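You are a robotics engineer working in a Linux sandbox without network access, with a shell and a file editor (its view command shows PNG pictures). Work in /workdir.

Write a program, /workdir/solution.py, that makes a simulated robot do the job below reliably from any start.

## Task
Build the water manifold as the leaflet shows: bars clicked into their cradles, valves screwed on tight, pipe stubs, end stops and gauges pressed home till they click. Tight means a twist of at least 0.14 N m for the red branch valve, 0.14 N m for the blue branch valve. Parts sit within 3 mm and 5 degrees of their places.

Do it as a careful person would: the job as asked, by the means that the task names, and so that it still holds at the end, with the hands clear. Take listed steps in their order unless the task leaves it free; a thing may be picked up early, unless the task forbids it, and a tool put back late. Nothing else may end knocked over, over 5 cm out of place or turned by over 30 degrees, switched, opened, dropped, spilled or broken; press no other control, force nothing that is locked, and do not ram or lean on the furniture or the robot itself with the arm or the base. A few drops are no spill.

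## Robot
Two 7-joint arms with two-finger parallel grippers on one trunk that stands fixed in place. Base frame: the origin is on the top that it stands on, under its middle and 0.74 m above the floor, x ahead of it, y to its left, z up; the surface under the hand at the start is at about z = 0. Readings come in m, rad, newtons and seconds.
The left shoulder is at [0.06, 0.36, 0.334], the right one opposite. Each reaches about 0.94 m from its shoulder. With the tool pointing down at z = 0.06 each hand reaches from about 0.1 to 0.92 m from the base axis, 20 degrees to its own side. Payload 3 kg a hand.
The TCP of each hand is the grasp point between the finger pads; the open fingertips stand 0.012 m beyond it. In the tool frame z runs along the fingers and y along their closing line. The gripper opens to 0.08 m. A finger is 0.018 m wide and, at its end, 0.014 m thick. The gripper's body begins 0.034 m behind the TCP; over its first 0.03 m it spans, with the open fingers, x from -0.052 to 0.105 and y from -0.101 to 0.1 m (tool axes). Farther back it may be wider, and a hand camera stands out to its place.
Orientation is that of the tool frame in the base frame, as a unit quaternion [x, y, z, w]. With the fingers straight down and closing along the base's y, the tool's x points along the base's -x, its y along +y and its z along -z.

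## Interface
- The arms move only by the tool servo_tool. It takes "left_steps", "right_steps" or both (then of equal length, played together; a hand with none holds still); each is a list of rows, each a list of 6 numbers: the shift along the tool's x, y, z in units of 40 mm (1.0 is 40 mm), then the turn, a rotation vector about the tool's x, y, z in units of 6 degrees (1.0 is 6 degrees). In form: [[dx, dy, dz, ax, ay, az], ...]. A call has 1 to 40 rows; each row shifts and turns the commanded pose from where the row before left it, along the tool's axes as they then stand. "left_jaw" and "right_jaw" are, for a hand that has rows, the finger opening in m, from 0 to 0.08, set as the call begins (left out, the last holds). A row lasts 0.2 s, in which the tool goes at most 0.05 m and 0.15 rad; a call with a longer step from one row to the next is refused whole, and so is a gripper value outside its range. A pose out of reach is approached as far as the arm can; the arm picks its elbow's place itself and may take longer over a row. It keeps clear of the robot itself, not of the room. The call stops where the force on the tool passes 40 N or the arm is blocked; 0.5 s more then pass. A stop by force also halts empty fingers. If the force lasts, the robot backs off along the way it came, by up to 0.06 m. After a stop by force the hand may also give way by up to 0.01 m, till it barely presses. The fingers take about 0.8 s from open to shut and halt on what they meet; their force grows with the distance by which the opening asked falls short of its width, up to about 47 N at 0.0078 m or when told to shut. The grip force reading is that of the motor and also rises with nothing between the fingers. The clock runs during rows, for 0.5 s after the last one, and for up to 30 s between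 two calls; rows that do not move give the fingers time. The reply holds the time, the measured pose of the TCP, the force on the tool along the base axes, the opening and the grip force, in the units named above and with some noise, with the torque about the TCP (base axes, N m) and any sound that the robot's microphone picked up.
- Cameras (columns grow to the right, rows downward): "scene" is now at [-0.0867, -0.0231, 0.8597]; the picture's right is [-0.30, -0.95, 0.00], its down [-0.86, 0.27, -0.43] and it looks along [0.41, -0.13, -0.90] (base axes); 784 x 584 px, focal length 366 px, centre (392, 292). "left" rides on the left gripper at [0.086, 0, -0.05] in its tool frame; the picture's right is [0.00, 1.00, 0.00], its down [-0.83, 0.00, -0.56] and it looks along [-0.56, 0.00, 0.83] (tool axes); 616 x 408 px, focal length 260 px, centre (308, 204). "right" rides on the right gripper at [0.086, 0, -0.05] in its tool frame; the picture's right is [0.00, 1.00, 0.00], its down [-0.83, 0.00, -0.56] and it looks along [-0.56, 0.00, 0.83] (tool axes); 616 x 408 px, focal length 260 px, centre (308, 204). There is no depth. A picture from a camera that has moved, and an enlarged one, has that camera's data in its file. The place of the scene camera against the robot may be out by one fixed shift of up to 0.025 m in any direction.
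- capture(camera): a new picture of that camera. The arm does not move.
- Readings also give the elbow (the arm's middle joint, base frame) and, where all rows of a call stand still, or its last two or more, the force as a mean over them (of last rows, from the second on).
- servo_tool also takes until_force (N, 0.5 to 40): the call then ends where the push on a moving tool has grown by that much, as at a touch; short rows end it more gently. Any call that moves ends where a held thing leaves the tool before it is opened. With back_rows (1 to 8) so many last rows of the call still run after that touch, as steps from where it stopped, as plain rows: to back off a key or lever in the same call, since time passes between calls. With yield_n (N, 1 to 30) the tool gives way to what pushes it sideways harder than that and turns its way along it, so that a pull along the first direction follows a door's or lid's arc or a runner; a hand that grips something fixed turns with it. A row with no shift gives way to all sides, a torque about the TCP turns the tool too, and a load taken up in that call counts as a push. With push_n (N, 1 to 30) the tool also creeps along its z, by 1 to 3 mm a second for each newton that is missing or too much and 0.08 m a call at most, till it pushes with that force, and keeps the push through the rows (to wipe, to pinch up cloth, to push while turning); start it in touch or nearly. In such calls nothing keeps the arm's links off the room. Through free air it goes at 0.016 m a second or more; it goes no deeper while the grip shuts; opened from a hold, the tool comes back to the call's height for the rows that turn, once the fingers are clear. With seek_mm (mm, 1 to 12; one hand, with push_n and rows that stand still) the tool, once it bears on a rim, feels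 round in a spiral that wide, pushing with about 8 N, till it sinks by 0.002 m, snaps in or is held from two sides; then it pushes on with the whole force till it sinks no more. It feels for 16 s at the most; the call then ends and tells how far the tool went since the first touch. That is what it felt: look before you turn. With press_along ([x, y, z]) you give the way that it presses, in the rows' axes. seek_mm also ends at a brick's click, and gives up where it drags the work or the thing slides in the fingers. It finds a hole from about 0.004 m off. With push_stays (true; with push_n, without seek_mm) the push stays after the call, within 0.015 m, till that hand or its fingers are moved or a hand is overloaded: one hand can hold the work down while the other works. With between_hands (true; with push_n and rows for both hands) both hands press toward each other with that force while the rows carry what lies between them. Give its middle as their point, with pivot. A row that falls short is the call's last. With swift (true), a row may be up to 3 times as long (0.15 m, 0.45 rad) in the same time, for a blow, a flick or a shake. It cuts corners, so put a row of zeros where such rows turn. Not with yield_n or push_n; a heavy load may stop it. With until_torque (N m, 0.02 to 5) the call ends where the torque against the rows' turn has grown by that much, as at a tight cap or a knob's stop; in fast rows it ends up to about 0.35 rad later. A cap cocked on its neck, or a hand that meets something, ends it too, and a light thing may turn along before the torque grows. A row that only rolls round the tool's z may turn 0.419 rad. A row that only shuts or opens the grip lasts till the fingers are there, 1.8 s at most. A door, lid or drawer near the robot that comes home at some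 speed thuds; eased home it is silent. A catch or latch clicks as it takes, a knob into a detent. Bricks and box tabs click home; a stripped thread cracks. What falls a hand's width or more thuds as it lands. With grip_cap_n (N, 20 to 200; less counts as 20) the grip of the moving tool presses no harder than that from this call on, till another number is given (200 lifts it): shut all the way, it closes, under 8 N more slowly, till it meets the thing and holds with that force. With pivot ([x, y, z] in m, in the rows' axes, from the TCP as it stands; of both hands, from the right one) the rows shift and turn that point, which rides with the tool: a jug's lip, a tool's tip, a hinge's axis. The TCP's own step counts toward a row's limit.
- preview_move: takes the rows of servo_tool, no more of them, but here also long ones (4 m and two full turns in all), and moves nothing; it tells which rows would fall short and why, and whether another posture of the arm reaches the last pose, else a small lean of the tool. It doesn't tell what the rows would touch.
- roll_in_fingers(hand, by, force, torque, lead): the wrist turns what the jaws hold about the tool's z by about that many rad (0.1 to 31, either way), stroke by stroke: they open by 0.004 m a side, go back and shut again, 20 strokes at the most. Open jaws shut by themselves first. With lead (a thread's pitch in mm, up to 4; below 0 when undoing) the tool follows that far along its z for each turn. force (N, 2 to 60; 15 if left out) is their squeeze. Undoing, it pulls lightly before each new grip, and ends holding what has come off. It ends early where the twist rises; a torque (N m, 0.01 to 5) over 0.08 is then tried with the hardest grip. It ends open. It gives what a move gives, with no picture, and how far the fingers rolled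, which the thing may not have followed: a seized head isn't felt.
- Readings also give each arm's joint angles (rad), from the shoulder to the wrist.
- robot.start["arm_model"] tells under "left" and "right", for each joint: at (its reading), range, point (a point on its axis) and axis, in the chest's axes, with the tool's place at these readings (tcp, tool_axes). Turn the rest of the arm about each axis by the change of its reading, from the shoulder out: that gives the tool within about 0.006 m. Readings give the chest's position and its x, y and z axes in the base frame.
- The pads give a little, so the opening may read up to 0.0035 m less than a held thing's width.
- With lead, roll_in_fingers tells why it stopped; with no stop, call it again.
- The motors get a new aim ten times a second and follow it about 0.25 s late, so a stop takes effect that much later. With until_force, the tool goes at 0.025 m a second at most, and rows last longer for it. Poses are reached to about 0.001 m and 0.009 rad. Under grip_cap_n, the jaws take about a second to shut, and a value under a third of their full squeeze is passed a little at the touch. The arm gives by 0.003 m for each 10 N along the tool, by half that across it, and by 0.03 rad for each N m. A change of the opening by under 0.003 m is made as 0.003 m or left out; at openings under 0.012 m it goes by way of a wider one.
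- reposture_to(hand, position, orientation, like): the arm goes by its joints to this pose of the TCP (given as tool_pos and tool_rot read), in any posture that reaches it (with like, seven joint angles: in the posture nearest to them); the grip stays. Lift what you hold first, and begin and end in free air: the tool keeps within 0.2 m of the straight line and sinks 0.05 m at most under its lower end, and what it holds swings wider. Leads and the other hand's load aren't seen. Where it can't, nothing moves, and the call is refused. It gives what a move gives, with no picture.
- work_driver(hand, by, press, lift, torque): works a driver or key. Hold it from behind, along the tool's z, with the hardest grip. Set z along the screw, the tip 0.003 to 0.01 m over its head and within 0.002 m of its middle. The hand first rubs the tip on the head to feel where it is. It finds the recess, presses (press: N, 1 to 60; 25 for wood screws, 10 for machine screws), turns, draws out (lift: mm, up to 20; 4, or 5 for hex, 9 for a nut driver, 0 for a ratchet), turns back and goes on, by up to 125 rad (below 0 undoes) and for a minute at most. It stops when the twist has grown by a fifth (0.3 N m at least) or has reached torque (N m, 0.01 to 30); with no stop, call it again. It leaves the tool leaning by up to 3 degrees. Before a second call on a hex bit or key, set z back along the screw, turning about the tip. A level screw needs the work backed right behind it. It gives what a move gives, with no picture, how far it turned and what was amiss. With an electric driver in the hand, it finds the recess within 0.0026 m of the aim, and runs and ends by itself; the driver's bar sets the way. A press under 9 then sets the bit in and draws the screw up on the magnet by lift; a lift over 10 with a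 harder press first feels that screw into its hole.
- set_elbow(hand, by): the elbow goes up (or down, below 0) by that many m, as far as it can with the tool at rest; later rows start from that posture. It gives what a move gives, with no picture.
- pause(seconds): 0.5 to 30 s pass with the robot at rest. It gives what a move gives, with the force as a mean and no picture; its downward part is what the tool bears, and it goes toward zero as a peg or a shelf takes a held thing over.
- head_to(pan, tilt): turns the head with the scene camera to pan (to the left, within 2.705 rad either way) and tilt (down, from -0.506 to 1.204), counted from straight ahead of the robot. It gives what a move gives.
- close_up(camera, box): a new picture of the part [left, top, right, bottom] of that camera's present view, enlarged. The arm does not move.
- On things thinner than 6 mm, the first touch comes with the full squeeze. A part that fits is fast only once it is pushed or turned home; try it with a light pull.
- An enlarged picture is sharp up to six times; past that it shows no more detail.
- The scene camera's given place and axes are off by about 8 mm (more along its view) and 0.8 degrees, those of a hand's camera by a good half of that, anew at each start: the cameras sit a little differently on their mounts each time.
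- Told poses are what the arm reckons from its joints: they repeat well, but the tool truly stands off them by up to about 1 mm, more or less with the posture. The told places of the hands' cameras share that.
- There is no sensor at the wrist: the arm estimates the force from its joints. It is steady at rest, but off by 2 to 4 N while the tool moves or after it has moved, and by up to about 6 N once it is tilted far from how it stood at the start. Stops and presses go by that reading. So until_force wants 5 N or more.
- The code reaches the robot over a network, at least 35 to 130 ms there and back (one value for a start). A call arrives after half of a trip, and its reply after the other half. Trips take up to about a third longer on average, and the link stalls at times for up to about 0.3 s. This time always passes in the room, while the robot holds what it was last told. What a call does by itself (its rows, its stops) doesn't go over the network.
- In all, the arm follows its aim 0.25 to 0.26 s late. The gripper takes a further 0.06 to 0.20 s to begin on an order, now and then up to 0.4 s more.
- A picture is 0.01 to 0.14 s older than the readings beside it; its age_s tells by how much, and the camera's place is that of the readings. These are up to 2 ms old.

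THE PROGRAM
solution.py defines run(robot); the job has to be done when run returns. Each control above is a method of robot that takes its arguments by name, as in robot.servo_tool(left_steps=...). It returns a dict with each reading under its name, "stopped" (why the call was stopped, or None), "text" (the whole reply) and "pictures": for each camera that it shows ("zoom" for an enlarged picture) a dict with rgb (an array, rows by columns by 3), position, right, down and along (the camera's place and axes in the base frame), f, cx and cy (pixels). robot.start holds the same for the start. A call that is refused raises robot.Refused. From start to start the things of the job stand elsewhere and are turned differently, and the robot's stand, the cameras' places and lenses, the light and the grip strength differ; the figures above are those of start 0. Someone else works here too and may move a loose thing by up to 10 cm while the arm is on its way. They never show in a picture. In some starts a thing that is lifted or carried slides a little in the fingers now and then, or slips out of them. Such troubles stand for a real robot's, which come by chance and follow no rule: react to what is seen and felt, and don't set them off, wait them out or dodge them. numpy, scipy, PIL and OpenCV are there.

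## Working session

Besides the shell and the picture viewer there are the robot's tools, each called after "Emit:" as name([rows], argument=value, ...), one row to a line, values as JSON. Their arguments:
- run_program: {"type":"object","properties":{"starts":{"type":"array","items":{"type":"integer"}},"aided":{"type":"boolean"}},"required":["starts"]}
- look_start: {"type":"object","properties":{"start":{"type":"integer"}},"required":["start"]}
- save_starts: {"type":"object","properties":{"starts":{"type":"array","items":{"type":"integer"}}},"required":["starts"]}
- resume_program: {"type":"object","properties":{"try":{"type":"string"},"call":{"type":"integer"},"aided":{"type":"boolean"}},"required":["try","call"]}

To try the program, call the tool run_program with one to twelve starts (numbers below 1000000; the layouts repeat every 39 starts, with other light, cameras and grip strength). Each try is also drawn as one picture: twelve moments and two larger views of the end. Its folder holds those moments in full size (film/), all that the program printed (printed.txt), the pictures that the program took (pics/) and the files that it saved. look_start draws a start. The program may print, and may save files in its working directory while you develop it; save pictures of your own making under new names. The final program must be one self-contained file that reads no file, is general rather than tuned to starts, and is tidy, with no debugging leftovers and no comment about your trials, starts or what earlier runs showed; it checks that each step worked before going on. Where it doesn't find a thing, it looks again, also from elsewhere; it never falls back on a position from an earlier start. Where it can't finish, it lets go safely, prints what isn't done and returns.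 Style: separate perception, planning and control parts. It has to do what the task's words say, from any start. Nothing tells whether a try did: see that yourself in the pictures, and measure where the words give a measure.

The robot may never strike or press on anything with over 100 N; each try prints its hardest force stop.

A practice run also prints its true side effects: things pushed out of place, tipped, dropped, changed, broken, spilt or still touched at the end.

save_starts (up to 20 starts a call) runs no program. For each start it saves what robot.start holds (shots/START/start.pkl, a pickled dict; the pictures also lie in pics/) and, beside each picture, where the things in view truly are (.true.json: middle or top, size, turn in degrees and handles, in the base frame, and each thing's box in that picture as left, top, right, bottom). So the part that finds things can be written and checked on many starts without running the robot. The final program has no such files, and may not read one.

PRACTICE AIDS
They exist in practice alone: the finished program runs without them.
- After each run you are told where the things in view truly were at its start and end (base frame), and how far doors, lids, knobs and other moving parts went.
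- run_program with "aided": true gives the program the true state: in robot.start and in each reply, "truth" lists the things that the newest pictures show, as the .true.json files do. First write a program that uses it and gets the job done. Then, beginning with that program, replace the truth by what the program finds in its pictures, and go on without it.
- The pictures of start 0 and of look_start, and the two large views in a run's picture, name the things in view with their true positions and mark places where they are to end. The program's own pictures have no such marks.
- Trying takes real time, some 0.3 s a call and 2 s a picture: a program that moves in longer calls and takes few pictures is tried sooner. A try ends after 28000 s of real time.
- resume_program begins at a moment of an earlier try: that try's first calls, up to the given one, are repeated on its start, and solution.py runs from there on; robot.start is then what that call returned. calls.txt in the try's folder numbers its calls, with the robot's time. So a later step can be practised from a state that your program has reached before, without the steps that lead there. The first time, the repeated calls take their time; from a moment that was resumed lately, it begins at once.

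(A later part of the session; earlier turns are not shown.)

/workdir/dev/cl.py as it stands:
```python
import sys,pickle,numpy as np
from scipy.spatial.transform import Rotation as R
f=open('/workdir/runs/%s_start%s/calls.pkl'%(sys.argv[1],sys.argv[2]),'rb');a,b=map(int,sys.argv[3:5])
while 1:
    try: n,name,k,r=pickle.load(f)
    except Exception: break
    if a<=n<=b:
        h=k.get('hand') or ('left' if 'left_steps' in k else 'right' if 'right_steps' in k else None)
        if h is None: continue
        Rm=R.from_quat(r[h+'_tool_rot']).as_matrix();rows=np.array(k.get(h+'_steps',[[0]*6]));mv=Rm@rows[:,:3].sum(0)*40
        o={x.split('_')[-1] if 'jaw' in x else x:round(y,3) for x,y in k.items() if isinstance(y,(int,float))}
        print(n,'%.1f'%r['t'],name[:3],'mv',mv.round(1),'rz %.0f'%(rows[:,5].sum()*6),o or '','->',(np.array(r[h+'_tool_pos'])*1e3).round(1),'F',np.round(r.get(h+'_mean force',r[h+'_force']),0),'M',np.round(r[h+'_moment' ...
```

```bash
cd /workdir && cat src/46_grasp.py src/44_station.py
```

```text
# ======================================================================================
# Planning: ways to take hold
# ======================================================================================

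# How high on a part's axis the TCP lies when it takes the part from above, and the width there.
TOP_GRIPS = {"bar": (41.5 * MM, 20 * MM), "valve": (57 * MM, 24 * MM), "short stub": (60 * MM, 16 * MM),
             "long stub": (90 * MM, 16 * MM), "end stop": (18 * MM, 24.8 * MM), "gauge": (33 * MM, 42 * MM)}
LEANS = np.array([0, 15, -15, 30, -30, 45]) * DEG
RIGHTING_LEANS = np.array([44, 39, 48, -28, -23, -31]) * DEG
TIP_GAP = 2.2 * MM  # the fingertips keep this far above what a thing rests on
WIDE_OPEN = 80 * MM


@dataclass
class Grasp:
    """A tool pose in which a hand takes a thing as it rests."""
    tool: np.ndarray
    width: float
    cost: float
    lifts: bool = True  # if not, it is only good for sliding the thing
    slack: float = 13 * MM  # how much wider than the thing the fingers open
    hold: np.ndarray = None  # the thing's pose in the tool's frame, once the pads have squared it

    @property
    def opening(self):
        return min(self.width + self.slack, WIDE_OPEN)


def standing(thing):
    return bool(thing.axis[2] > 0.9)


def lean_of(tools):
    return np.arccos(np.clip(-tools[..., 2, 2], -1, 1))


def finger_reach(lean):
    """How far the fingertips of a leaning hand stand below its TCP, and beside it."""
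    c, s = np.cos(lean), abs(np.sin(lean))
    return 12 * MM * c + 9 * MM * s, 12 * MM * s + 9 * MM * c


def grasp_at(place, floor, yaw, lean, width, cost):
    """A grasp with the hand leant toward the yaw (which lifts its camera) and its fingertips above a floor."""
    height = max(place[2], floor + finger_reach(lean)[0] + TIP_GAP)
    return Grasp(frame(pointing_down(yaw) @ rot(EY, lean), (*place[:2], height)), width, cost)


def grasps_from_above(thing, floor):
    """Grasps of the upper end of a thing that stands on either end."""
    height, width = TOP_GRIPS[thing.kind]
    leans, cost, front, askew = LEANS, 0.0, 0.0, np.zeros(len(ALL_ROUND))
    if thing.kind == "valve":  # it only sits true if held by its flats
        flats = NECK_FLATS if standing(thing) else FOOT_FLATS
        front = heading(thing.pose[:3, 0]) + flats / 2 - np.pi / 2
        askew = 4 * (np.cos(2 * np.pi * ALL_ROUND / flats) < 0.5)
    if thing.kind == "bar":
        floor, cost = floor + BAR_TOP - 0.5 * MM, 3.0
    elif not standing(thing):
        height, width = 5 * MM, 30 * MM if thing.kind == "valve" else 24.8 * MM
        leans = np.r_[LEANS, 50 * DEG, 58 * DEG]
    return [grasp_at(carry(thing.pose, height * EZ), floor, front + yaw, lean, width, cost + extra + 5 * abs(lean))
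            for lean in leans for yaw, extra in zip(ALL_ROUND, askew)]


def grasps_across(thing, floor, place, width, direction, cost):
    """Grasps whose fingers close square to a direction."""
    return [grasp_at(carry(thing.pose, place), floor, heading(direction) + turn, lean, width, cost + 5 * abs(lean))
            for turn in (0, np.pi) for lean in LEANS]


def righting_grasps(thing, floor):
    """Grasps of a lying thing's top end, leant so that a quarter turn of the hand stands it up."""
    height, width = TOP_GRIPS[thing.kind]
    found = []
    for lean in RIGHTING_LEANS:
        beside = finger_reach(lean)[1]
        heights = {"bar": BAR_TOP + 2 * MM + beside, "valve": 45.8 * MM + beside, "end stop": 22 * MM}
        along = heights.get(thing.kind, height)
        found.append(grasp_at(carry(thing.pose, along * EZ), floor, heading(thing.axis) + np.pi * (lean < 0), lean,
                              width, 4 * abs(lean - (44 if lean > 0 else -28) * DEG) + (lean < 0)))
    return found


def bar_grasps(bar, floor):
    found = grasps_from_above(bar, floor) if standing(bar) else righting_grasps(bar, floor)
    for x in np.array([0, 20, -20, 40, -40, 55, -55, 80, -80, 103, -103]) * MM:
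        from_stud = abs((x + STUD_PITCH / 2) % STUD_PITCH - STUD_PITCH / 2)
        width = STUD_TOP if from_stud < 12 * MM and not standing(bar) else BAR_TOP
        place = (x, 0, 18 * MM if standing(bar) else width / 2)
        if standing(bar) or not 5 * MM < from_stud < 22 * MM:
            for grasp in grasps_across(bar, floor, place, width, bar.pose[:3, 0], min(abs(x) / 0.028, 2.5) ** 2):
                grasp.lifts = abs(x) < 0.06
                found.append(grasp)
    return found


def lying_grasps(thing, floor):
    height, width = TOP_GRIPS[thing.kind]
    length = thing.shape.corners[:, 2].max()
    found = righting_grasps(thing, floor)
    place = (0, 0, height if thing.kind in ("valve", "gauge") else length / 2)
    found += grasps_across(thing, floor, place, width, thing.axis, 1)
    if thing.kind == "valve":
        found += grasps_across(thing, floor, (0, 0, 1.5 * MM), 31 * MM, thing.axis, 2)
        if abs(thing.pose[2, 0]) < 0.3:
            found += grasps_across(thing, floor, (5.6 * MM, 0, 28 * MM), 37 * MM, thing.axis, 1)
    sideways = np.cross(thing.axis, EZ)
    for aside in (0, 4 * MM, -4 * MM) if length < 72 * MM else ():
        place = length / 2 * EZ + aside * sideways @ thing.pose[:3, :3]
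        found += grasps_across(thing, floor, place, length, sideways, 1.5 + 200 * abs(aside))
    return found


def cramped_grasps(grasp, floor):
    """A grasp leant and turned a little, with the fingers less wide open, for where there's hardly any room."""
    for lean, turn in itertools.product(np.array([0, 7, -7]) * DEG, np.array([0, 10, -10]) * DEG):
        tool = spin(EZ, turn, grasp.tool[:3, 3]) @ grasp.tool @ spin(EY, lean)
        rise = floor + TIP_GAP + finger_reach(lean_of(tool))[0] - tool[2, 3]
        yield replace(grasp, tool=raised(tool, max(rise, 0)), slack=9 * MM, cost=grasp.cost + 1 + 4 * abs(turn))


def grasps(thing, cramped=False):
    """All the ways to take a thing, whatever stands round it."""
    ways = bar_grasps if thing.kind == "bar" else grasps_from_above if abs(thing.axis[2]) > 0.8 else lying_grasps
    floor = thing.points[:, 2].min()
    found = ways(thing, floor)
    if cramped:
        found = [variant for grasp in found for variant in cramped_grasps(grasp, floor)]
    for grasp in found:
        hold = inverse(grasp.tool) @ thing.pose
        axis = hold[:3, 2]
        grasp.hold = turn_onto(axis, axis * (EY if abs(axis[1]) > 0.7 else 1 - EY)) @ hold
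        grasp.cost += 12 * abs(axis[1]) * thing.racked
    return found


# ======================================================================================
# Planning: where a hand can work
# ======================================================================================

@dataclass
class Station:
    """A tool pose to work at, the posture there, and the one from which the hand comes straight down."""
    hand: str
    tool: np.ndarray
    lift: float
    low: np.ndarray
    posture: np.ndarray
    cost: float

    @property
    def hover(self):
        return raised(self.tool, self.lift)


def crowding(room, tools, load, lift, least=1.4 * MM):
    """What it costs to bring the hand down to these poses past the things; inf where it can't."""
    cost = np.zeros(len(tools))
    for height in np.r_[0, np.arange(0.02, lift + 0.019, 0.02)]:
        ok = np.flatnonzero(np.isfinite(cost))
        if len(ok):
            free, over_bench = room.hand_clearance(raised(tools[ok], height), load)
            tight = np.where((free > least) & (over_bench > 1.2 * MM), 5 * np.exp(-(free - 2 * MM) / (4 * MM)), np.inf)
            cost[ok] = np.maximum(cost[ok], tight)
    return cost


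def stations(room, tools, load, lift, now):
    """The best station for each tool pose, or None; `now` is the arm's present posture."""
    arm, best = room.arm, [None] * len(tools)
    costs = crowding(room, tools, load, lift)
    usable = np.flatnonzero(np.isfinite(costs))
    if not len(usable):
        return best
    index, q = arm.postures(tools[usable])
    keep = arm.margin(q) > 0.03
    index, q = usable[index[keep]], q[keep]
    travel = 0.03 * ((q - now) ** 2 @ (2, 2, 2, 1, 1, 1, 0.3))
    order = np.lexsort((arm.strain(q) + travel, index))
    index, q, travel = index[order], q[order], travel[order]
    rank = np.arange(len(index)) - np.searchsorted(index, index)
    for first, last in ((0, 2), (2, 8), (8, 32)):
        chosen = np.flatnonzero((rank >= first) & (rank < last) & np.array([b is None for b in best])[index])
        posture, worst = q[chosen], np.zeros(len(chosen))
        for height in np.linspace(0, lift, int(lift / 0.03) + 2):
            if not len(chosen):
                break
            posture, reached = arm.follow(posture, raised(tools[index[chosen]], height))
            free = room.link_clearance(posture, load)
            worst = np.maximum(worst, arm.strain(posture) + 3 * np.exp(-np.maximum(free, 0) / (10 * MM)))
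            ok = reached & (arm.margin(posture) > 0.02) & (free > 0)
            chosen, posture, worst = chosen[ok], posture[ok], worst[ok]
        for k, low, high, cost in zip(index[chosen], q[chosen], posture, worst + travel[chosen] + costs[index[chosen]]):
            if best[k] is None or cost < best[k].cost:
                best[k] = Station(arm.hand, tools[k], lift, low, high, cost)
    return best


def cheapest(options):
    return min((o for o in options if o is not None), key=lambda o: o.cost, default=None)
```

View /workdir/runs/044_start61/o1583_upd.jpg

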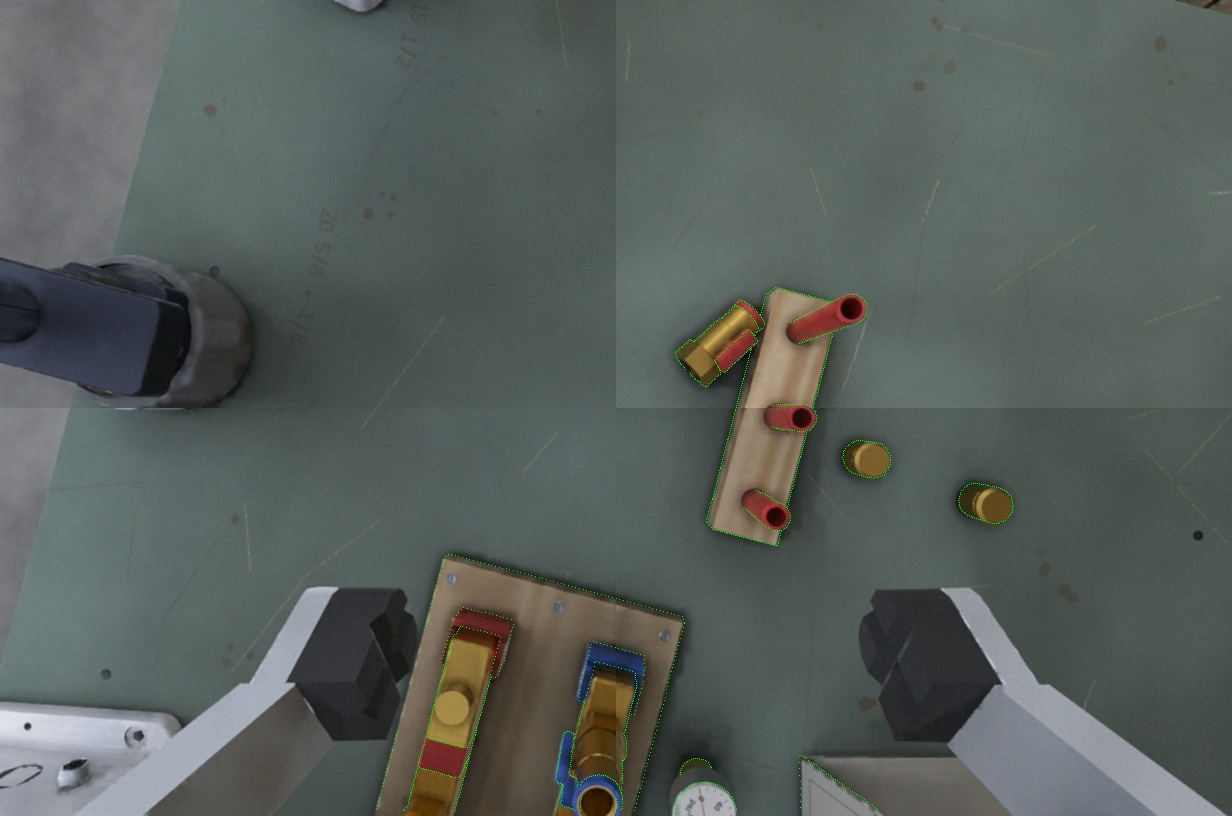

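```bash
cd /workdir && python3 dev/cl.py 044 43 1680 1712 | cut -c1-150; echo; python3 dev/cl.py 044 45 518 534 | cut -c1-150; grep -n "racked" src/*.py
```

```text
1681 2353.4 ser mv [0. 0. 0.] rz -194  -> [267.3 330.2 160.7] F [-0. -0.  0.] M [-0.06 -0.13 -0.18] w36.5  
1682 2355.9 ser mv [  0.4   0.2 -48.5] rz 0 {'until_force': 9} -> [268.4 330.7 110.9] F [-3. -1.  0.] M [ 0.05 -0.32 -0.06] w36.5  
1683 2357.1 ser mv [0. 0. 0.] rz 0  -> [268.6 330.6 111. ] F [-3. -1. -0.] M [ 0.05 -0.32 -0.09] w36.5  
1684 2358.5 ser mv [0. 0. 0.] rz 0 {'grip_cap_n': 28, 'jaw': 0.0} -> [268.1 330.5 111. ] F [-3. -1. -0.] M [ 0.06 -0.18 -0.13] w22.8  
1685 2360.1 ser mv [-0.5 -0.1  5.8] rz 0  -> [267.8 330.3 116.6] F [-1. -1. -1.] M [ 0.04 -0.07 -0.15] w22.8  
1686 2361.1 ser mv [0. 0. 0.] rz -10  -> [267.5 330.1 116.1] F [-1.  0. -3.] M [-0.14 -0.19 -0.09] w22.8  
1687 2362.7 ser mv [-0.   0.  -3.8] rz 0  -> [267.6 330.1 113.3] F [-1. -2. -0.] M [ 0.11 -0.15 -0.13] w22.8  
1688 2364.1 ser mv [-0.   0.  -2.7] rz 0  -> [267.9 330.3 111.2] F [-0. -0. -0.] M [-0.01 -0.2  -0.18] w22.8  
1689 2365.5 ser mv [ 0.1  0.1 -2.8] rz 0  -> [267.9 330.4 111.2] F [-1. -4.  6.] M [-0.08 -0.19 -0.18] w22.8  
1690 2366.9 ser mv [ 0.  -0.3 -1.4] rz 0  -> [267.9 330.5 111.2] F [-1. -5.  8.] M [-0.13 -0.2  -0.19] w22.8  
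1691 2368.3 ser mv [-0.  -0.4 -1. ] rz 0  -> [267.9 330.5 111.2] F [-1. -6. 10.] M [-0.15 -0.17 -0.19] w22.8  
1692 2369.7 ser mv [-0.  -0.5 -0.6] rz 0  -> [267.9 330.4 111.2] F [ 0. -1. 11.] M [-0.13 -0.18 -0.2 ] w22.8  
1693 2371.2 ser mv [0.1 0.1 0.6] rz 0  -> [267.9 330.4 111.2] F [ 0. -1. 11.] M [-0.13 -0.17 -0.2 ] w22.8  
1694 2372.6 ser mv [0.1 0.1 0.6] rz 0  -> [267.9 330.5 111.2] F [-2. -2.  9.] M [-0.14 -0.18 -0.23] w22.8  
1695 2374.0 ser mv [-0.1 -0.   0.4] rz 0  -> [267.9 330.5 111.1] F [-2. -2.  9.] M [-0.13 -0.19 -0.23] w22.8  
1696 2375.3 ser mv [-0.1 -0.   0.4] rz 0  -> [267.9 330.5 111.1] F [-1. -4.  8.] M [-0.11 -0.19 -0.22] w22.8  
1697 2377.2 ser mv [0. 0. 0.] rz 0 {'grip_cap_n': 200, 'jaw': 0.036} -> [267.9 330.5 111.1] F [-1. -2.  0.] M [ 0.02 -0.19 -0.19] w35.7  
1698 2378.8 ser mv [-0.1 -0.1 50. ] rz 0  -> [268.1 329.2 156.9] F [-2. -1. -2.] M [ 0.08 -0.19 -0.14] w35.7  
1699 2381.8 ser mv [0. 0. 0.] rz 273  -> [267.8 330.5 157. ] F [-0. -1. -3.] M [ 0.06 -0.03 -0.16] w35.7  
1703 2384.5 ser mv [0. 0. 0.] rz -70  -> [267.6 329.7 156.7] F [-1. -1. -0.] M [ 0.05 -0.05 -0.23] w35.7  
1707 2388.5 ser mv [0. 0. 0.] rz -203  -> [267.2 329.6 156.2] F [-2. -1. -1.] M [ 0.03 -0.17 -0.14] w35.7  
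1708 2390.8 ser mv [  0.2   1.2 -45.4] rz 0 {'until_force': 9} -> [267.8 331.1 111.4] F [-0. -1.  0.] M [ 0.   -0.09 -0.07] w35.7  
1709 2392.0 ser mv [ 0. -0. -0.] rz 0  -> [267.8 331.1 111.7] F [-0. -1.  0.] M [ 0.01 -0.1  -0.07] w35.7  
1710 2392.8 ser mv [0. 0. 0.] rz 0  -> [267.8 331.1 111.7] F [-0. -1.  0.] M [ 0.01 -0.08 -0.07] w35.7  
1711 2394.4 ser mv [0. 0. 0.] rz 0 {'grip_cap_n': 28, 'jaw': 0.0} -> [267.6 331.  111.7] F [-0. -1.  0.] M [ 0.03  0.   -0.11] w22.8  
1712 2395.8 ser mv [ 0.   0.  -1.5] rz 0  -> [267.6 331.  111.6] F [-0. -3.  4.] M [ 0.    0.01 -0.12] w22.8  

519 731.6 ser mv [0. 0. 0.] rz 13  -> [ 362.8 -150.1  159.7] F [-0.  1.  0.] M [0.02 0.05 0.08] w37.0  
520 734.1 ser mv [ -0.3   0.5 -48.5] rz 0 {'until_force': 9} -> [ 362.9 -149.6  111.1] F [-2.  1.  1.] M [-0.08 -0.3   0.04] w37.0  
521 735.3 ser mv [0. 0. 0.] rz 0  -> [ 362.7 -149.7  111.6] F [-2.  1.  1.] M [-0.05 -0.27  0.  ] w37.0  
522 736.8 ser mv [0. 0. 0.] rz 0 {'grip_cap_n': 28, 'jaw': 0.0} -> [ 362.7 -149.8  111.6] F [-2.  1.  1.] M [-0.07 -0.27  0.01] w22.8  
523 738.6 ser mv [ 0.  -0.1  6.4] rz 0  -> [ 363.1 -149.7  117.6] F [-2.  0. -1.] M [ 0.05 -0.4  -0.05] w22.8  
524 739.6 ser mv [0. 0. 0.] rz 12  -> [ 362.7 -149.9  117.5] F [-0.  2. -2.] M [-0.16  0.01 -0.08] w22.8  
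525 741.2 ser mv [-0.   0.  -3.8] rz 0  -> [ 362.4 -149.5  113.9] F [-1.  1. -1.] M [ 0.02 -0.04 -0.01] w22.8  
526 742.6 ser mv [ 0.   0.  -2.7] rz 0  -> [ 362.7 -149.9  111.6] F [-2.  1. -1.] M [-0.09 -0.18 -0.09] w22.8  
527 744.0 ser mv [-0.  -0.  -2.6] rz 0  -> [ 362.7 -150.   111.6] F [-3.  4.  6.] M [-0.05 -0.17 -0.09] w22.8  
528 745.4 ser mv [-0.3  0.3 -1.2] rz 0  -> [ 362.7 -150.   111.6] F [-4.  5.  8.] M [-0.02 -0.13 -0.09] w22.8  
529 746.8 ser mv [-0.3  0.5 -0.7] rz 0  -> [ 362.7 -149.9  111.6] F [-1.  0.  7.] M [-0.02 -0.14 -0.11] w22.8  
530 748.2 ser mv [-0. -0. -1.] rz 0  -> [ 362.7 -149.9  111.6] F [-2.  1.  9.] M [ 0.02 -0.14 -0.11] w22.8  
531 749.6 ser mv [-0.1  0.  -0.5] rz 0  -> [ 362.7 -149.9  111.5] F [-2.  2. 12.] M [ 0.02 -0.11 -0.12] w22.8  
532 751.0 ser mv [-0.1  0.1  0.8] rz 0  -> [ 362.7 -149.9  111.6] F [-2.  1.  9.] M [ 0.01 -0.15 -0.11] w22.8  
533 752.4 ser mv [-0.1  0.   0.5] rz 0  -> [ 362.7 -149.9  111.6] F [-2.  1.  9.] M [ 0.01 -0.12 -0.12] w22.8  
534 753.8 ser mv [-0.1  0.   0.5] rz 0  -> [ 362.7 -149.9  111.6] F [-1.  0.  7.] M [-0.02 -0.14 -0.12] w22.8  
src/12_parts.py:155:    def racked(self):
src/26_find.py:130:    if "rack" in (a.kind, b.kind) and (a.racked or b.racked):
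src/26_find.py:304:    return next((t for t in things if t.racked and np.linalg.norm(t.pose[:3, 3] - hole[:3, 3]) < 25 * MM), None)
src/26_find.py:347:    """The racked stubs of one colour, the long one being that whose upper end the pictures bear out best."""
src/30_scene.py:73:        stubs = [t for t in self.loose if t.racked]
src/30_scene.py:74:        former = [t for t in self.loose if not t.racked and in_sight(t)]
src/46_grasp.py:136:        grasp.cost += 12 * abs(axis[1]) * thing.racked
src/48_plan.py:319:        neighbours = [t for t in self.scene.loose if t.kind != "rack" and not t.racked and t not in parts and any(
src/70_skills.py:125:        if short > 10 * MM and not (move.thing.racked and self.seek(hand, tool) < 10 * MM):
```

```bash
cd /workdir && python3 dev/t_yaw2.py 044 | tail -n +61 | grep -v FORCED; for r in 041 042 043; do echo $r; python3 dev/t_yaw2.py $r x | grep RESTART | cut -c1-220; done; sed -n 150,170p src/12_parts.py; sed -n 60,101p src/30_scene.py
```

```text
86 #1284 L0 w22.9 h-0.0 h0.0 <0.1> D(1 True 3.06) <0.7>
86 #1506 L15 w22.7 h0.1 h0.0 SEEK <0.2> D(1 True 3.06) <0.5>
86 #1710 L0 w22.9 h0.0 h0.0 <-45.4> RESTART <0.7> D(1 True 3.06) <1.4>
88 #292 L0 w22.9 h-0.0 h-0.0 passed <-0.7> D(1 True 3.06) <0.6>
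88 #1075 L0 w22.9 h0.0 h0.0 <-0.1> D(1 True 3.06) <0.4>
88 #1213 L0 SETBACK
88 #1281 L0 w23.7 SETBACK
88 #1392 L0 w22.9 h0.0 h0.0 <-0.2> D(1 True 3.06) <0.0>
88 #1637 L0 w22.9 h-0.0 h-0.0 <-0.0> D(1 True 3.06) <0.9>
88 #1827 L0 w22.9 h0.0 h-0.0 <-0.3> D(1 True 3.06) <-0.6>
91 #375 L0 w22.8 h0.0 h0.0 <-0.5> D(1 True 3.06) <-0.4>
91 #1073 L0 w23.0 h-0.0 h-0.0 <-0.7> D(1 True 3.06) <-0.8>
91 #1237 L0 w23.0 h-0.0 h-0.0 <-0.6> D(1 True 3.06) <-0.3>
91 #1439 L15 w23.0 h-0.0 h-0.0 <0.2> D(1 True 3.06) <-0.6>
91 #1637 L0 w23.0 h-0.0 h0.0 <-0.1> D(1 True 3.06) <0.0>
041
042
54 #307 L0 w24.8 h0.4 h1.6 <1.8> RESTART <-22.0> RESTART <-40.6> RESTART pop <-65.9> D(4 True 3.0) <-43.6> D(-3.02 False -0.06) <-145.0> RESTART <1.5> D(4 False 2.28) <-43.9> <-43.2> RESTART <-22.1> RESTART <0.9> D(4 Fal
54 #2167 L0 w24.8 h0.4 h0.5 <0.6> RESTART <-22.5> RESTART <-38.9> RESTART <-66.1> D(4 True 3.11) <-68.0> D(-3.02 False 0.06) <-128.9> RESTART <0.1> D(4 False 2.44) <-68.6> <-68.1> RESTART <-22.5> RESTART <1.8> D(4 False 
54 #4022 L0 w24.8 h-0.1 h0.5 <-0.8> RESTART pop <-22.4> RESTART <0.2> D(4 True 3.17) <0.0> D(-3.02 False 0.11) <3.1> RESTART <0.6> D(4 False 2.06) <0.1> <0.4> RESTART <0.3> D(4 False 0.06) <0.2> D(-3.02 False -3.0) <176.
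56 #309 L0 w24.4 h-0.1 h1.1 SEEK <-3.3> RESTART <-23.2> RESTART <5.6> RESTART <-22.9> D(4 True 2.94) <4.3> D(-3.02 False -0.11) <124.1> RESTART <-7.4> RESTART pop <2.9> D(4 False 2.06) <4.5> <4.1> RESTART <3.6> D(4 False
56 #1042 L0 w24.4 h-1.7 h0.5 <-1.9> RESTART <-22.3> RESTART <-36.9> RESTART <-66.2> D(4 True 3.06) <-67.5> D(-3.02 False 0.0) <-85.4> RESTART <1.7> D(4 False 2.28) <-67.4> <-67.5> RESTART <-22.6> RESTART <1.6> D(4 False 
56 #2950 L0 w24.4 h-3.8 h-0.1 <-0.1> RESTART <-22.3> RESTART <-36.7> RESTART <-66.3> D(4 True 3.17) <-39.8> D(-3.02 False 0.11) <-45.0> RESTART <0.9> D(4 False 2.22) <-39.8> <-39.6> RESTART <-21.5> RESTART <1.5> D(4 Fals
56 #4781 L15 w24.4 h-2.0 h0.4 <-1.2> RESTART <-21.7> RESTART <-37.2> RESTART <-67.3> D(4 True 3.11) <-39.9> D(-3.02 False 0.06) <-45.3> RESTART <2.9> D(4 False 2.22) <-39.2> <-39.3> RESTART <-21.2> RESTART <-0.4> D(4 Fal
57 #359 L0 w24.3 h-1.4 h0.4 <1.1> RESTART <-22.6> RESTART <-37.2> RESTART <-65.9> D(4 True 3.0) <-60.6> D(-3.02 False -0.06) <1.0> RESTART <1.8> D(4 False 2.28) <-59.7> <-60.0> RESTART <-22.4> RESTART <0.9> D(4 False 0.2
57 #2367 L0 w24.3 h0.2 h0.7 <2.1> RESTART <-22.9> RESTART <1.7> D(4 True 3.0) <0.3> D(-3.02 False -0.06) <118.0> RESTART <-6.8> RESTART <0.8> D(4 False 2.06) <-0.4> <1.0> RESTART <0.3> D(4 False 0.11) <1.1> D(-3.02 False
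57 #3073 L0 w24.5 h0.6 h0.0 <2.2> RESTART <-22.6> RESTART <1.0> D(4 True 3.11) <0.0> D(-3.02 False 0.06) <179.1> RESTART <2.5> D(4 False 2.17) <0.2> <0.4> RESTART <0.1> D(4 False 0.11) <-0.1> D(-3.02 False -2.94) <35.2> 
57 #4709 L0 w24.3 h-7.5 h0.1 SEEK <1.4> RESTART <-21.1> RESTART <-38.0> RESTART <-56.0> D(4 True 3.17) <-58.6> D(-3.02 False 0.11) <118.1> RESTART <0.8> D(4 False 2.22) <-59.0> <-58.7> RESTART <8.9> RESTART pop <8.3> RES
59 #283 L0 w24.3 h-10.0 h6.1 SEEK <4.9> RESTART <-22.3> RESTART <-38.7> RESTART pop <-66.6> D(4 True 3.06) <-69.5> D(-3.02 False 0.0) <-41.9> RESTART <1.3> D(4 False 2.39) <-69.2> <-69.4> RESTART <-22.6> RESTART <1.3> D(
59 #2149 L0 w24.6 h0.8 h-0.2 <-1.2> RESTART <-22.4> RESTART <-38.0> RESTART <-66.5> D(4 True 3.06) <-67.6> D(-3.02 False 0.0) <-69.4> RESTART <0.6> D(4 False 2.28) <-66.6> <-66.9> RESTART <-22.4> RESTART <0.7> D(4 False 
59 #3965 L0 w24.6 h-2.0 h-0.1 <-0.9> RESTART <-22.3> RESTART <-38.0> RESTART <-66.1> D(4 True 3.06) <-39.9> D(-3.02 False 0.0) <20.6> RESTART <1.5> D(4 False 2.17) <-40.1> <-40.2> RESTART <-22.3> RESTART <2.3> D(4 False 
60 #235 L0 w24.5 h1.4 h-0.3 <1.7> RESTART <-22.3> RESTART <-37.5> RESTART <-65.9> D(4 True 3.06) <-67.9> D(-3.02 False -0.0) <-39.5> RESTART pop <0.2> D(4 False 2.33) <-68.2> <-67.7> RESTART <-22.3> RESTART <1.1> D(4 Fal
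60 #1809 L0 w24.5 h1.0 h-0.7 SEEK <3.6> RESTART <-21.9> RESTART <-38.2> RESTART <-66.6> D(4 True 3.11) <-69.0> D(-3.02 False 0.06) <-161.4> RESTART <0.5> D(4 True 2.5) <-69.2>
60 #2291 L0 w24.5 h0.1 h0.4 SEEK <3.4> RESTART <-18.1> RESTART <-37.6> RESTART <-50.6> D(4 True 3.11) <-53.5> D(-3.02 False 0.06) <-71.2> RESTART pop <-7.4> RESTART <-6.5> RESTART <-7.9> D(4 False 2.28) <-53.9> <-53.9> R
60 #3586 L15 w24.5 h-1.1 h-0.9 <-2.7> RESTART <-21.1> RESTART <-44.5> RESTART <-58.7> D(4 True 3.11) <-61.8> D(-3.02 False 0.06) <-148.2> RESTART pop <-6.5> RESTART <-6.5> RESTART <-6.1> D(4 False 2.22) <-61.9> <-62.0> R
61 #325 L0 w24.4 h-1.1 h-2.0 <-1.4> RESTART <-22.6> RESTART <-37.7> RESTART <-65.7> D(4 True 3.17) <-64.6> D(-3.02 False 0.11) <-3.3> RESTART <0.8> D(4 False 2.33) <-64.3> <-64.5> RESTART <-22.2> RESTART <0.6> D(4 False 
61 #2249 L0 w24.4 h-2.6 h1.2 <-1.3> RESTART <-22.5> RESTART <-37.2> RESTART <-65.8> D(4 True 3.06) <-67.8> D(-3.02 False -0.0) <-69.8> RESTART <-1.2> D(4 False 2.33) <-68.0> <-67.7> RESTART <-22.7> RESTART <1.2> D(4 Fals
61 #4169 L0 w24.4 h12.8 h-1.1 <3.0> RESTART pop <-22.1> RESTART <1.1> D(4 True 3.11) <-0.1> D(-3.02 False 0.06) <-61.7> RESTART <-0.3> D(4 False 2.11) <-0.0> <0.2> RESTART pop <0.4> D(4 False 0.11) <0.3> D(-3.02 False -2
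62 #393 L0 w24.2 h-5.3 h1.1 <5.3> RESTART <-23.0> RESTART <1.1> D(4 True 3.11) <0.7> D(-3.02 False 0.06) <-177.5> RESTART <0.2> D(4 True 3.11) <-0.6>
62 #850 L0 w24.5 h-2.1 h-0.0 pop <-0.4> RESTART <-22.7> RESTART <-37.5> RESTART <-66.0> D(4 True 3.0) <-41.2> D(-3.02 False -0.06) <-41.0> RESTART <-0.5> D(4 False 2.22) <-41.0> <-40.7> RESTART <-22.1> RESTART <3.0> D(4 
62 #2734 L15 w24.5 h3.8 h0.0 <-2.6> RESTART <-22.7> RESTART <-37.5> RESTART <-66.0> D(4 True 3.17) <-41.7> D(-3.02 False 0.11) <-24.0> RESTART <1.3> D(4 False 2.17) <-41.7> <-41.7> RESTART <-21.4> RESTART <0.9> D(4 False
62 #4529 L15 w24.5 h2.5 h-1.8 <0.1> RESTART <-22.0> RESTART <0.8> D(4 True 3.0) <0.3> D(-3.02 False -0.06) <119.2> RESTART <-6.7> RESTART <0.4> D(4 False 2.06) <0.3> <-0.2> RESTART <0.3> D(4 False 0.11) <0.4> D(-3.02 Fal
63 #283 L0 w24.5 h-1.3 h-0.0 <3.5> RESTART <-21.7> RESTART <-37.9> RESTART <-66.2> D(4 True 3.0) <-61.3> D(-3.02 False -0.06) <-1.3> RESTART <0.5> D(4 False 2.28) <-60.9> <-60.5> RESTART <-22.6> RESTART <1.2> D(4 False 0
63 #2194 L0 w24.5 h-0.1 h0.5 <0.6> RESTART <-22.8> RESTART <1.6> D(4 True 3.0) <1.2> D(-3.02 False -0.06) <2.7> RESTART <0.8> D(4 False 2.06) <1.1> <1.4> RESTART <0.7> D(4 False 0.11) <0.6> D(-3.02 False -2.94) <60.1> RE
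63 #3930 L0 w24.5 h-1.7 h-0.4 <0.1> RESTART pop <-22.0> RESTART <-36.1> RESTART <-65.8> D(4 True 3.11) <-39.1> D(-3.02 False 0.06) <-75.2> RESTART <-1.2> D(4 False 2.22) <-39.5> <-39.6> RESTART <-21.4> RESTART <2.1> D(4 
66 #281 L0 w24.6 h-0.7 h0.3 <4.2> RESTART <-22.1> RESTART <-38.4> RESTART <-61.4> D(4 True 3.17) <-61.8> D(-3.02 False 0.11) <-1.4> RESTART <0.6> D(4 False 2.28) <-61.5> <-61.5> RESTART <-22.0> RESTART <0.9> D(4 False 0.
66 #2319 L0 w24.6 h-0.0 h-0.0 SEEK <0.3> RESTART <-22.3> RESTART <-35.9> RESTART <-56.4> D(4 True 3.06) <-58.3> D(-3.02 False -0.0) <-57.0> RESTART <0.0> D(4 False 2.28) <-58.9> <-58.4> RESTART <-22.5> RESTART <0.5> D(4 
66 #4281 L0 w24.6 h-0.4 h0.0 <3.7> RESTART <-21.7> RESTART <-36.6> RESTART <-66.3> D(4 True 3.06) <-59.1> D(-3.02 False 0.0) <-59.3> RESTART <-0.2> D(4 False 2.28) <-58.7> <-58.9> RESTART <-21.8> RESTART <1.0> D(4 False 
67 #327 L0 w24.6 h1.3 h-0.1 <4.5> RESTART <-21.5> RESTART <-38.0> RESTART <-63.6> D(4 True 3.17) <-59.9> D(-3.02 False 0.11) <-63.6> RESTART <0.1> D(4 False 2.28) <-59.3> <-60.0> RESTART <-22.7> RESTART <0.5> D(4 False 0
67 #2259 L0 w24.6 h-2.4 h0.3 <-1.0> RESTART <-22.1> RESTART <-36.9> RESTART <-66.2> D(4 True 3.06) <-66.3> D(-3.02 False -0.0) <-65.7> RESTART <0.2> D(4 False 2.28) <-66.8> <-66.3> RESTART <-22.6> RESTART <0.7> D(4 False
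67 #4124 L0 w24.6 h1.7 h-1.2 <-1.5> RESTART <-22.1> RESTART <-37.9> RESTART <-65.9> D(4 True 3.06) <-61.7> D(-3.02 False -0.0) <-63.0> RESTART <-0.1> D(4 False 2.28) <-61.6> <-61.4> RESTART pop <-22.0> RESTART <0.4> D(4 
68 #310 L0 w24.6 h-0.6 h0.2 <3.7> RESTART <-22.2> RESTART <-38.2> RESTART <-66.0> D(4 True 3.17) <-62.4> D(-3.02 False 0.11) <-2.6> RESTART <1.0> D(4 False 2.28) <-61.5> <-61.9> RESTART <-21.4> RESTART <0.2> D(4 False 0.
68 #2233 L0 w24.6 h0.1 h0.3 <0.3> RESTART <-22.8> RESTART <-40.7> RESTART <-64.9> D(4 True 2.94) <-54.3> D(-3.02 False -0.11) <-55.6> RESTART <-0.3> D(4 False 2.28) <-50.9> <-43.5> RESTART <-22.3> RESTART <1.5> D(4 False
68 #4075 L0 w24.6 h-0.6 h0.6 pop <0.8> RESTART <-22.4> RESTART <-39.2> RESTART <-66.7> D(4 True 3.06) <-62.2> D(-3.02 False 0.0) <-62.1> RESTART <0.2> D(4 False 2.33) <-62.6> <-62.6> RESTART <-22.3> RESTART <1.0> D(4 Fal
69 #286 L0 w24.3 h-5.8 h1.3 <1.3> RESTART <-22.4> RESTART <0.4> D(4 True 3.17) <1.0> D(-3.02 False 0.11) <-63.9> RESTART <0.6> D(4 False 2.06) <0.4> <0.4> RESTART <0.9> D(4 False 0.11) <0.3> D(-3.02 False -2.94) <-54.8> 
69 #1921 L0 w24.3 h2.1 h-0.3 <1.0> RESTART <-23.3> RESTART <1.7> D(4 True 3.17) <1.2> D(-3.02 False 0.11) <31.4> RESTART <7.8> RESTART <1.1> D(4 False 2.06) <0.7> <1.2> RESTART <1.4> D(4 False 0.11) <1.0> D(-3.02 False -
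69 #3566 L0 w24.3 h-0.3 h-1.2 <-1.8> RESTART <-22.1> RESTART <-37.8> RESTART pop <-65.9> D(4 True 3.06) <-40.2> D(-3.02 False 0.0) <20.1> RESTART <-0.1> D(4 False 2.17) <-40.1> <-39.8> RESTART <-21.6> RESTART <1.7> D(4 F
043
42 #850 L0 w22.8 h-1.9 h-0.2 <-3.0> FORCED RESTART <11.6> D(1 True 3.06) <13.2> D(-1 False 0.0) <-164.9> RESTART <0.7> D(1 True 3.06) <-0.0>
42 #1453 L0 w23.0 h-4.1 h-1.9 <-6.1> RESTART <0.5> D(1 True 3.06) <0.7>
42 #1662 L15 w22.8 h-2.0 h0.2 <-1.9> FORCED RESTART <11.4> RESTART <0.4> D(1 True 3.06) <1.4>
42 #1912 L0 w22.8 h-1.3 h-2.2 <-3.2> RESTART <0.4> D(1 True 3.06) <0.3>
43 #689 L0 w22.8 h-2.1 h-0.3 <-3.9> FORCED RESTART <11.6> D(1 True 3.06) <-1.0>
43 #1760 L0 w22.8 h-3.1 h-0.1 <-3.1> RESTART <1.9> D(1 True 3.11) <-13.4> D(-1 False 0.0) <-12.4> FORCED RESTART <-11.7> RESTART <1.4> D(1 True 3.06) <-13.5> D(-1 False 0.0) <-12.6> RESTART <1.3> D(1 True 3.11) <-14.1>
49 #480 L0 w23.0 h0.3 h-0.1 SEEK <-0.9> FORCED RESTART <-12.6> D(1 True 3.06) <-11.7> D(-1 False 0.0) <-171.7> RESTART <0.6> D(1 True 3.06) <0.4>
49 #1081 L0 w23.0 h2.0 h3.7 pop <5.7> RESTART <0.7> D(1 True 3.06) <0.6>
49 #1278 L0 w23.0 h-3.8 h-3.3 <-6.8> FORCED RESTART <-12.6> RESTART <0.1> D(1 True 3.06) <0.6>
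49 #1513 L0 w23.0 h1.0 h4.0 SEEK <4.6> RESTART <0.1> D(1 True 3.06) <1.1>
54 #452 L0 w22.8 h-1.9 h0.1 <-2.8> FORCED RESTART <12.0> D(1 True 3.06) <13.2> D(-1 False 0.0) <-147.9> RESTART <0.3> D(1 True 3.06) <-0.1>
54 #1264 L0 w22.8 h-0.5 h2.2 SEEK <2.0> FORCED RESTART <11.1> RESTART <0.6> D(1 True 3.06) <1.1>
56 #435 L0 w22.7 h1.0 h1.0 <1.5> FORCED RESTART <11.2> D(1 True 3.06) <11.4> D(-1 False 0.0) <-168.3> RESTART passed <0.3> D(1 True 3.06) <0.1>
56 #1085 L0 w22.7 h1.7 h-6.9 SEEK <-4.7> RESTART <0.3> D(1 True 3.06) <0.1>
56 #1310 L0 w22.7 h-0.7 h-0.8 passed <-1.1> FORCED RESTART <-11.6> RESTART <0.5> D(1 True 3.06) <-0.0>
56 #1544 L0 w22.7 h-0.1 h6.7 SEEK <6.7> RESTART <0.7> D(1 True 3.06) <1.1>
57 #512 L0 w22.7 h-1.8 h0.5 <-2.0> FORCED RESTART <-12.1> D(1 True 3.06) <-12.3> D(-1 False 0.0) <-173.0> RESTART <0.1> D(1 True 3.06) <0.5>
57 #1149 L0 w22.9 h0.1 h4.7 SEEK <4.4> D(1 True 3.06) <4.6> D(-1 False 0.0) <-133.8> FORCED RESTART <-11.9> RESTART <0.2> D(1 True 3.06) <-0.0>
57 #1604 L0 w23.8 h-1.5 h-3.9 <-5.5> RESTART <0.8> D(1 True 3.06) <1.1>
59 #502 L0 w22.7 h1.0 h0.4 pop SEEK <2.3> FORCED RESTART <-12.5> D(1 True 3.06) <-13.5> D(-1 False 0.0) <147.6> RESTART <0.6> D(1 True 3.06) <0.4>
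59 #1318 L0 w24.0 h10.4 h1.7 <5.4> FORCED RESTART <-13.1> RESTART <0.2> D(1 True 3.06) <-1.1>
60 #301 L0 w23.0 h-0.9 h7.7 SEEK <6.3> RESTART <1.6> D(1 True 3.06) <0.8>
60 #484 L0 w23.0 h-0.6 h-0.0 SEEK <0.3> FORCED RESTART <-11.5> D(1 True 3.06) <-12.9> D(-1 False 0.0) <-172.9> RESTART <0.8> D(1 True 3.06) <-10.9> D(-1 False 0.0) <-170.4> RESTART <-0.3> D(1 True 3.06) <-14.1>
60 #1334 L15 w23.0 h-1.4 h0.2 <-0.6> FORCED RESTART <11.3> RESTART <0.9> D(1 True 3.06) <0.2>
60 #1557 L0 w23.8 h-6.1 h2.0 SEEK <-4.1> RESTART <0.4> D(1 True 3.06) <-0.1>
60 #1758 L0 w23.0 h-1.4 h-7.5 SEEK <-9.0> RESTART <0.5> D(1 True 3.06) <0.5>
61 #421 L0 w22.9 h1.2 h0.2 pop passed SEEK <-1.8> D(1 True 3.06) <-13.2> D(-1 False 0.0) <-173.1> FORCED RESTART <12.1> D(1 True 3.06) <12.3> D(-1 False 0.0) <-166.6> RESTART <0.6> D(1 True 3.06) <1.6>
61 #1283 L0 w22.9 h0.9 h-5.2 SEEK <-4.5> RESTART <0.4> D(1 True 3.06) <-14.5> D(-1 False 0.0) <146.4> FORCED RESTART <11.7> RESTART <0.6> D(1 True 3.06) <-0.6>
61 #1887 L0 w22.9 h-1.5 h-3.2 SEEK <-4.3> RESTART <0.7> D(1 True 3.06) <0.5>
61 #2084 L0 w24.4 h-14.0 h-4.0 SEEK <-3.5> RESTART <0.5> D(1 True 3.06) <0.9>
62 #521 L0 w22.8 h-1.1 h0.1 <-2.1> FORCED RESTART <11.2> D(1 True 3.06) <11.9> D(-1 False 0.0) <-156.3> RESTART <-8.2> RESTART <0.5> D(1 True 3.06) <-2.0>
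62 #1337 L0 w22.8 h-1.2 h-0.1 SEEK <-2.4> FORCED RESTART <11.2> RESTART <0.3> D(1 True 3.06) <2.2>
62 #1580 L0 w24.5 h-10.7 h-4.8 <-16.1> RESTART <0.8> D(1 True 3.06) <-0.1>
63 #458 L0 w22.8 h-1.0 h0.5 <-1.1> FORCED RESTART <-11.5> D(1 True 3.06) <-11.6> D(-1 False 0.0) <-171.1> RESTART <0.7> D(1 True 3.06) <0.8>
63 #1095 L0 w22.8 h-0.0 h-5.2 SEEK <-4.5> RESTART <0.2> D(1 True 3.06) <0.3>
63 #1314 L0 w22.8 h2.7 h0.7 SEEK <4.2> FORCED RESTART <-11.4> RESTART <0.5> D(1 True 3.06) <-1.1>
68 #511 L0 w22.9 h-1.6 h1.0 SEEK <-1.0> FORCED RESTART <-12.6> D(1 True 3.06) <-13.0> D(-1 False 0.0) <-172.4> RESTART <0.3> D(1 True 3.06) <0.4>
68 #1146 L0 w22.9 h-5.6 h-0.7 SEEK <-6.5> RESTART <0.2> D(1 True 3.06) <-16.0> D(-1 False 0.0) <-14.8> FORCED RESTART <11.6> RESTART <2.2> D(1 True 3.06) <-3.3>
68 #1598 L0 w22.9 h-2.8 h-4.5 <-7.5> RESTART <0.4> D(1 True 3.06) <0.9>
68 #1782 L0 w22.9 h2.3 h2.3 SEEK <4.7> RESTART <0.5> D(1 True 3.06) <0.6>
    @property
    def points(self):
        return carry(self.pose, self.shape.points)

    @property
    def racked(self):
        return self.kind in LENGTHS and self.axis[2] > 0.9 and self.pose[2, 3] > RACK_FLOOR / 2


@functools.cache
def hand_shape(opening_mm):
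    """The gripper in the tool's frame: two fingers, body, box and camera."""
    solids = []
    for side in (1, -1):
        def finger(profile):
            return Solid(ANY, [(x * half, side * (opening_mm / 2 + y), z) for half, y, z in profile for x in (1, -1)])
        solids += [finger([(9, y, z) for y in (0, 14.3) for z in (-6, 12)]),
                   finger([(9.5, 4, -6), (9.5, 15.5, -2), (10.5, 26.5, -20), (10.5, 26.5, -34), (10.5, 9, -34)])]
    return Shape(solids + [box(ANY, (-21, 21), (-104, 104), (-112, -34)), box(ANY, (-53, -21), (-17, 17), (-82, -44)),
                           box(ANY, (21, 80), (-6, 6), (-100, -68)),
                           box(ANY, (-13, 13), (-15, 15), (-13, 13), shift(93, 0, -66) @ spin(EY, -34 * DEG))])

    def area(self, middle, reach):
        """The part of the bench round a place, or all of it."""
        return self.bench if middle is None else np.clip(middle[:2] + np.array([[-reach], [reach]]), *self.bench)

    def update(self, views, middle=None, reach=0.0, held=()):
        """Brings the loose things, or those round one place, up to date with new pictures."""
        def known():
            return self.things + list(held)

        def in_sight(thing):
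            usable = [view for view in views if view.true_to_colour(thing)]
            return within(thing.middle, self.area(middle, reach)) and agreement(thing, usable, known())[2] > 0.4
        stubs = [t for t in self.loose if t.racked]
        former = [t for t in self.loose if not t.racked and in_sight(t)]
        self.loose = [t for t in self.loose if t not in former + stubs]
        area = self.area(middle, reach + 0.12)
        self.loose += discover(views, [("rack", WOOD)], known() + stubs, area, [t for t in former if t.kind == "rack"])
        stubs = [stub for rack in self.loose if rack.kind == "rack" for stub in stubs_in(rack, views, known(), stubs)]
        former = [t for t in former if t.kind != "rack"]
        self.loose += [stub for colour in ROWS for stub in told_by_length(stubs, colour, views, known() + former)]
        self.loose += discover(views, list(PARTS), known(), area, former)

    def confirm(self, thing, views):
        """Fits one loose thing to new pictures, and tells whether they bear it out."""
        support = fit_on_bench(thing, views, self.things)
        if support > 0.35 and not any(view.true_to_colour(thing) for view in views):
            return True
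        return merit(thing, views, self.things, 0.25) > 0

    def add_strays(self, views, middle=None, reach=0.0):
        """Seeks the missing parts on top of the other things."""
        for kind, colour in self.missing():
            stray = kind in LENGTHS and find_leaning(kind, colour, views, self.things)
            stray = stray or find_stray(kind, colour, views, self.things, self.area(middle, reach))
            self.loose += [stray] if stray else []

    def missing(self):
        return PARTS - Counter((t.kind, t.colour) for t in self.things)

    def on_board(self, thing):
        return self.board.shape.distance(carry(inverse(self.board.pose), [(*thing.middle[:2], BOARD_TOP / 2)]))[0] < 0
```

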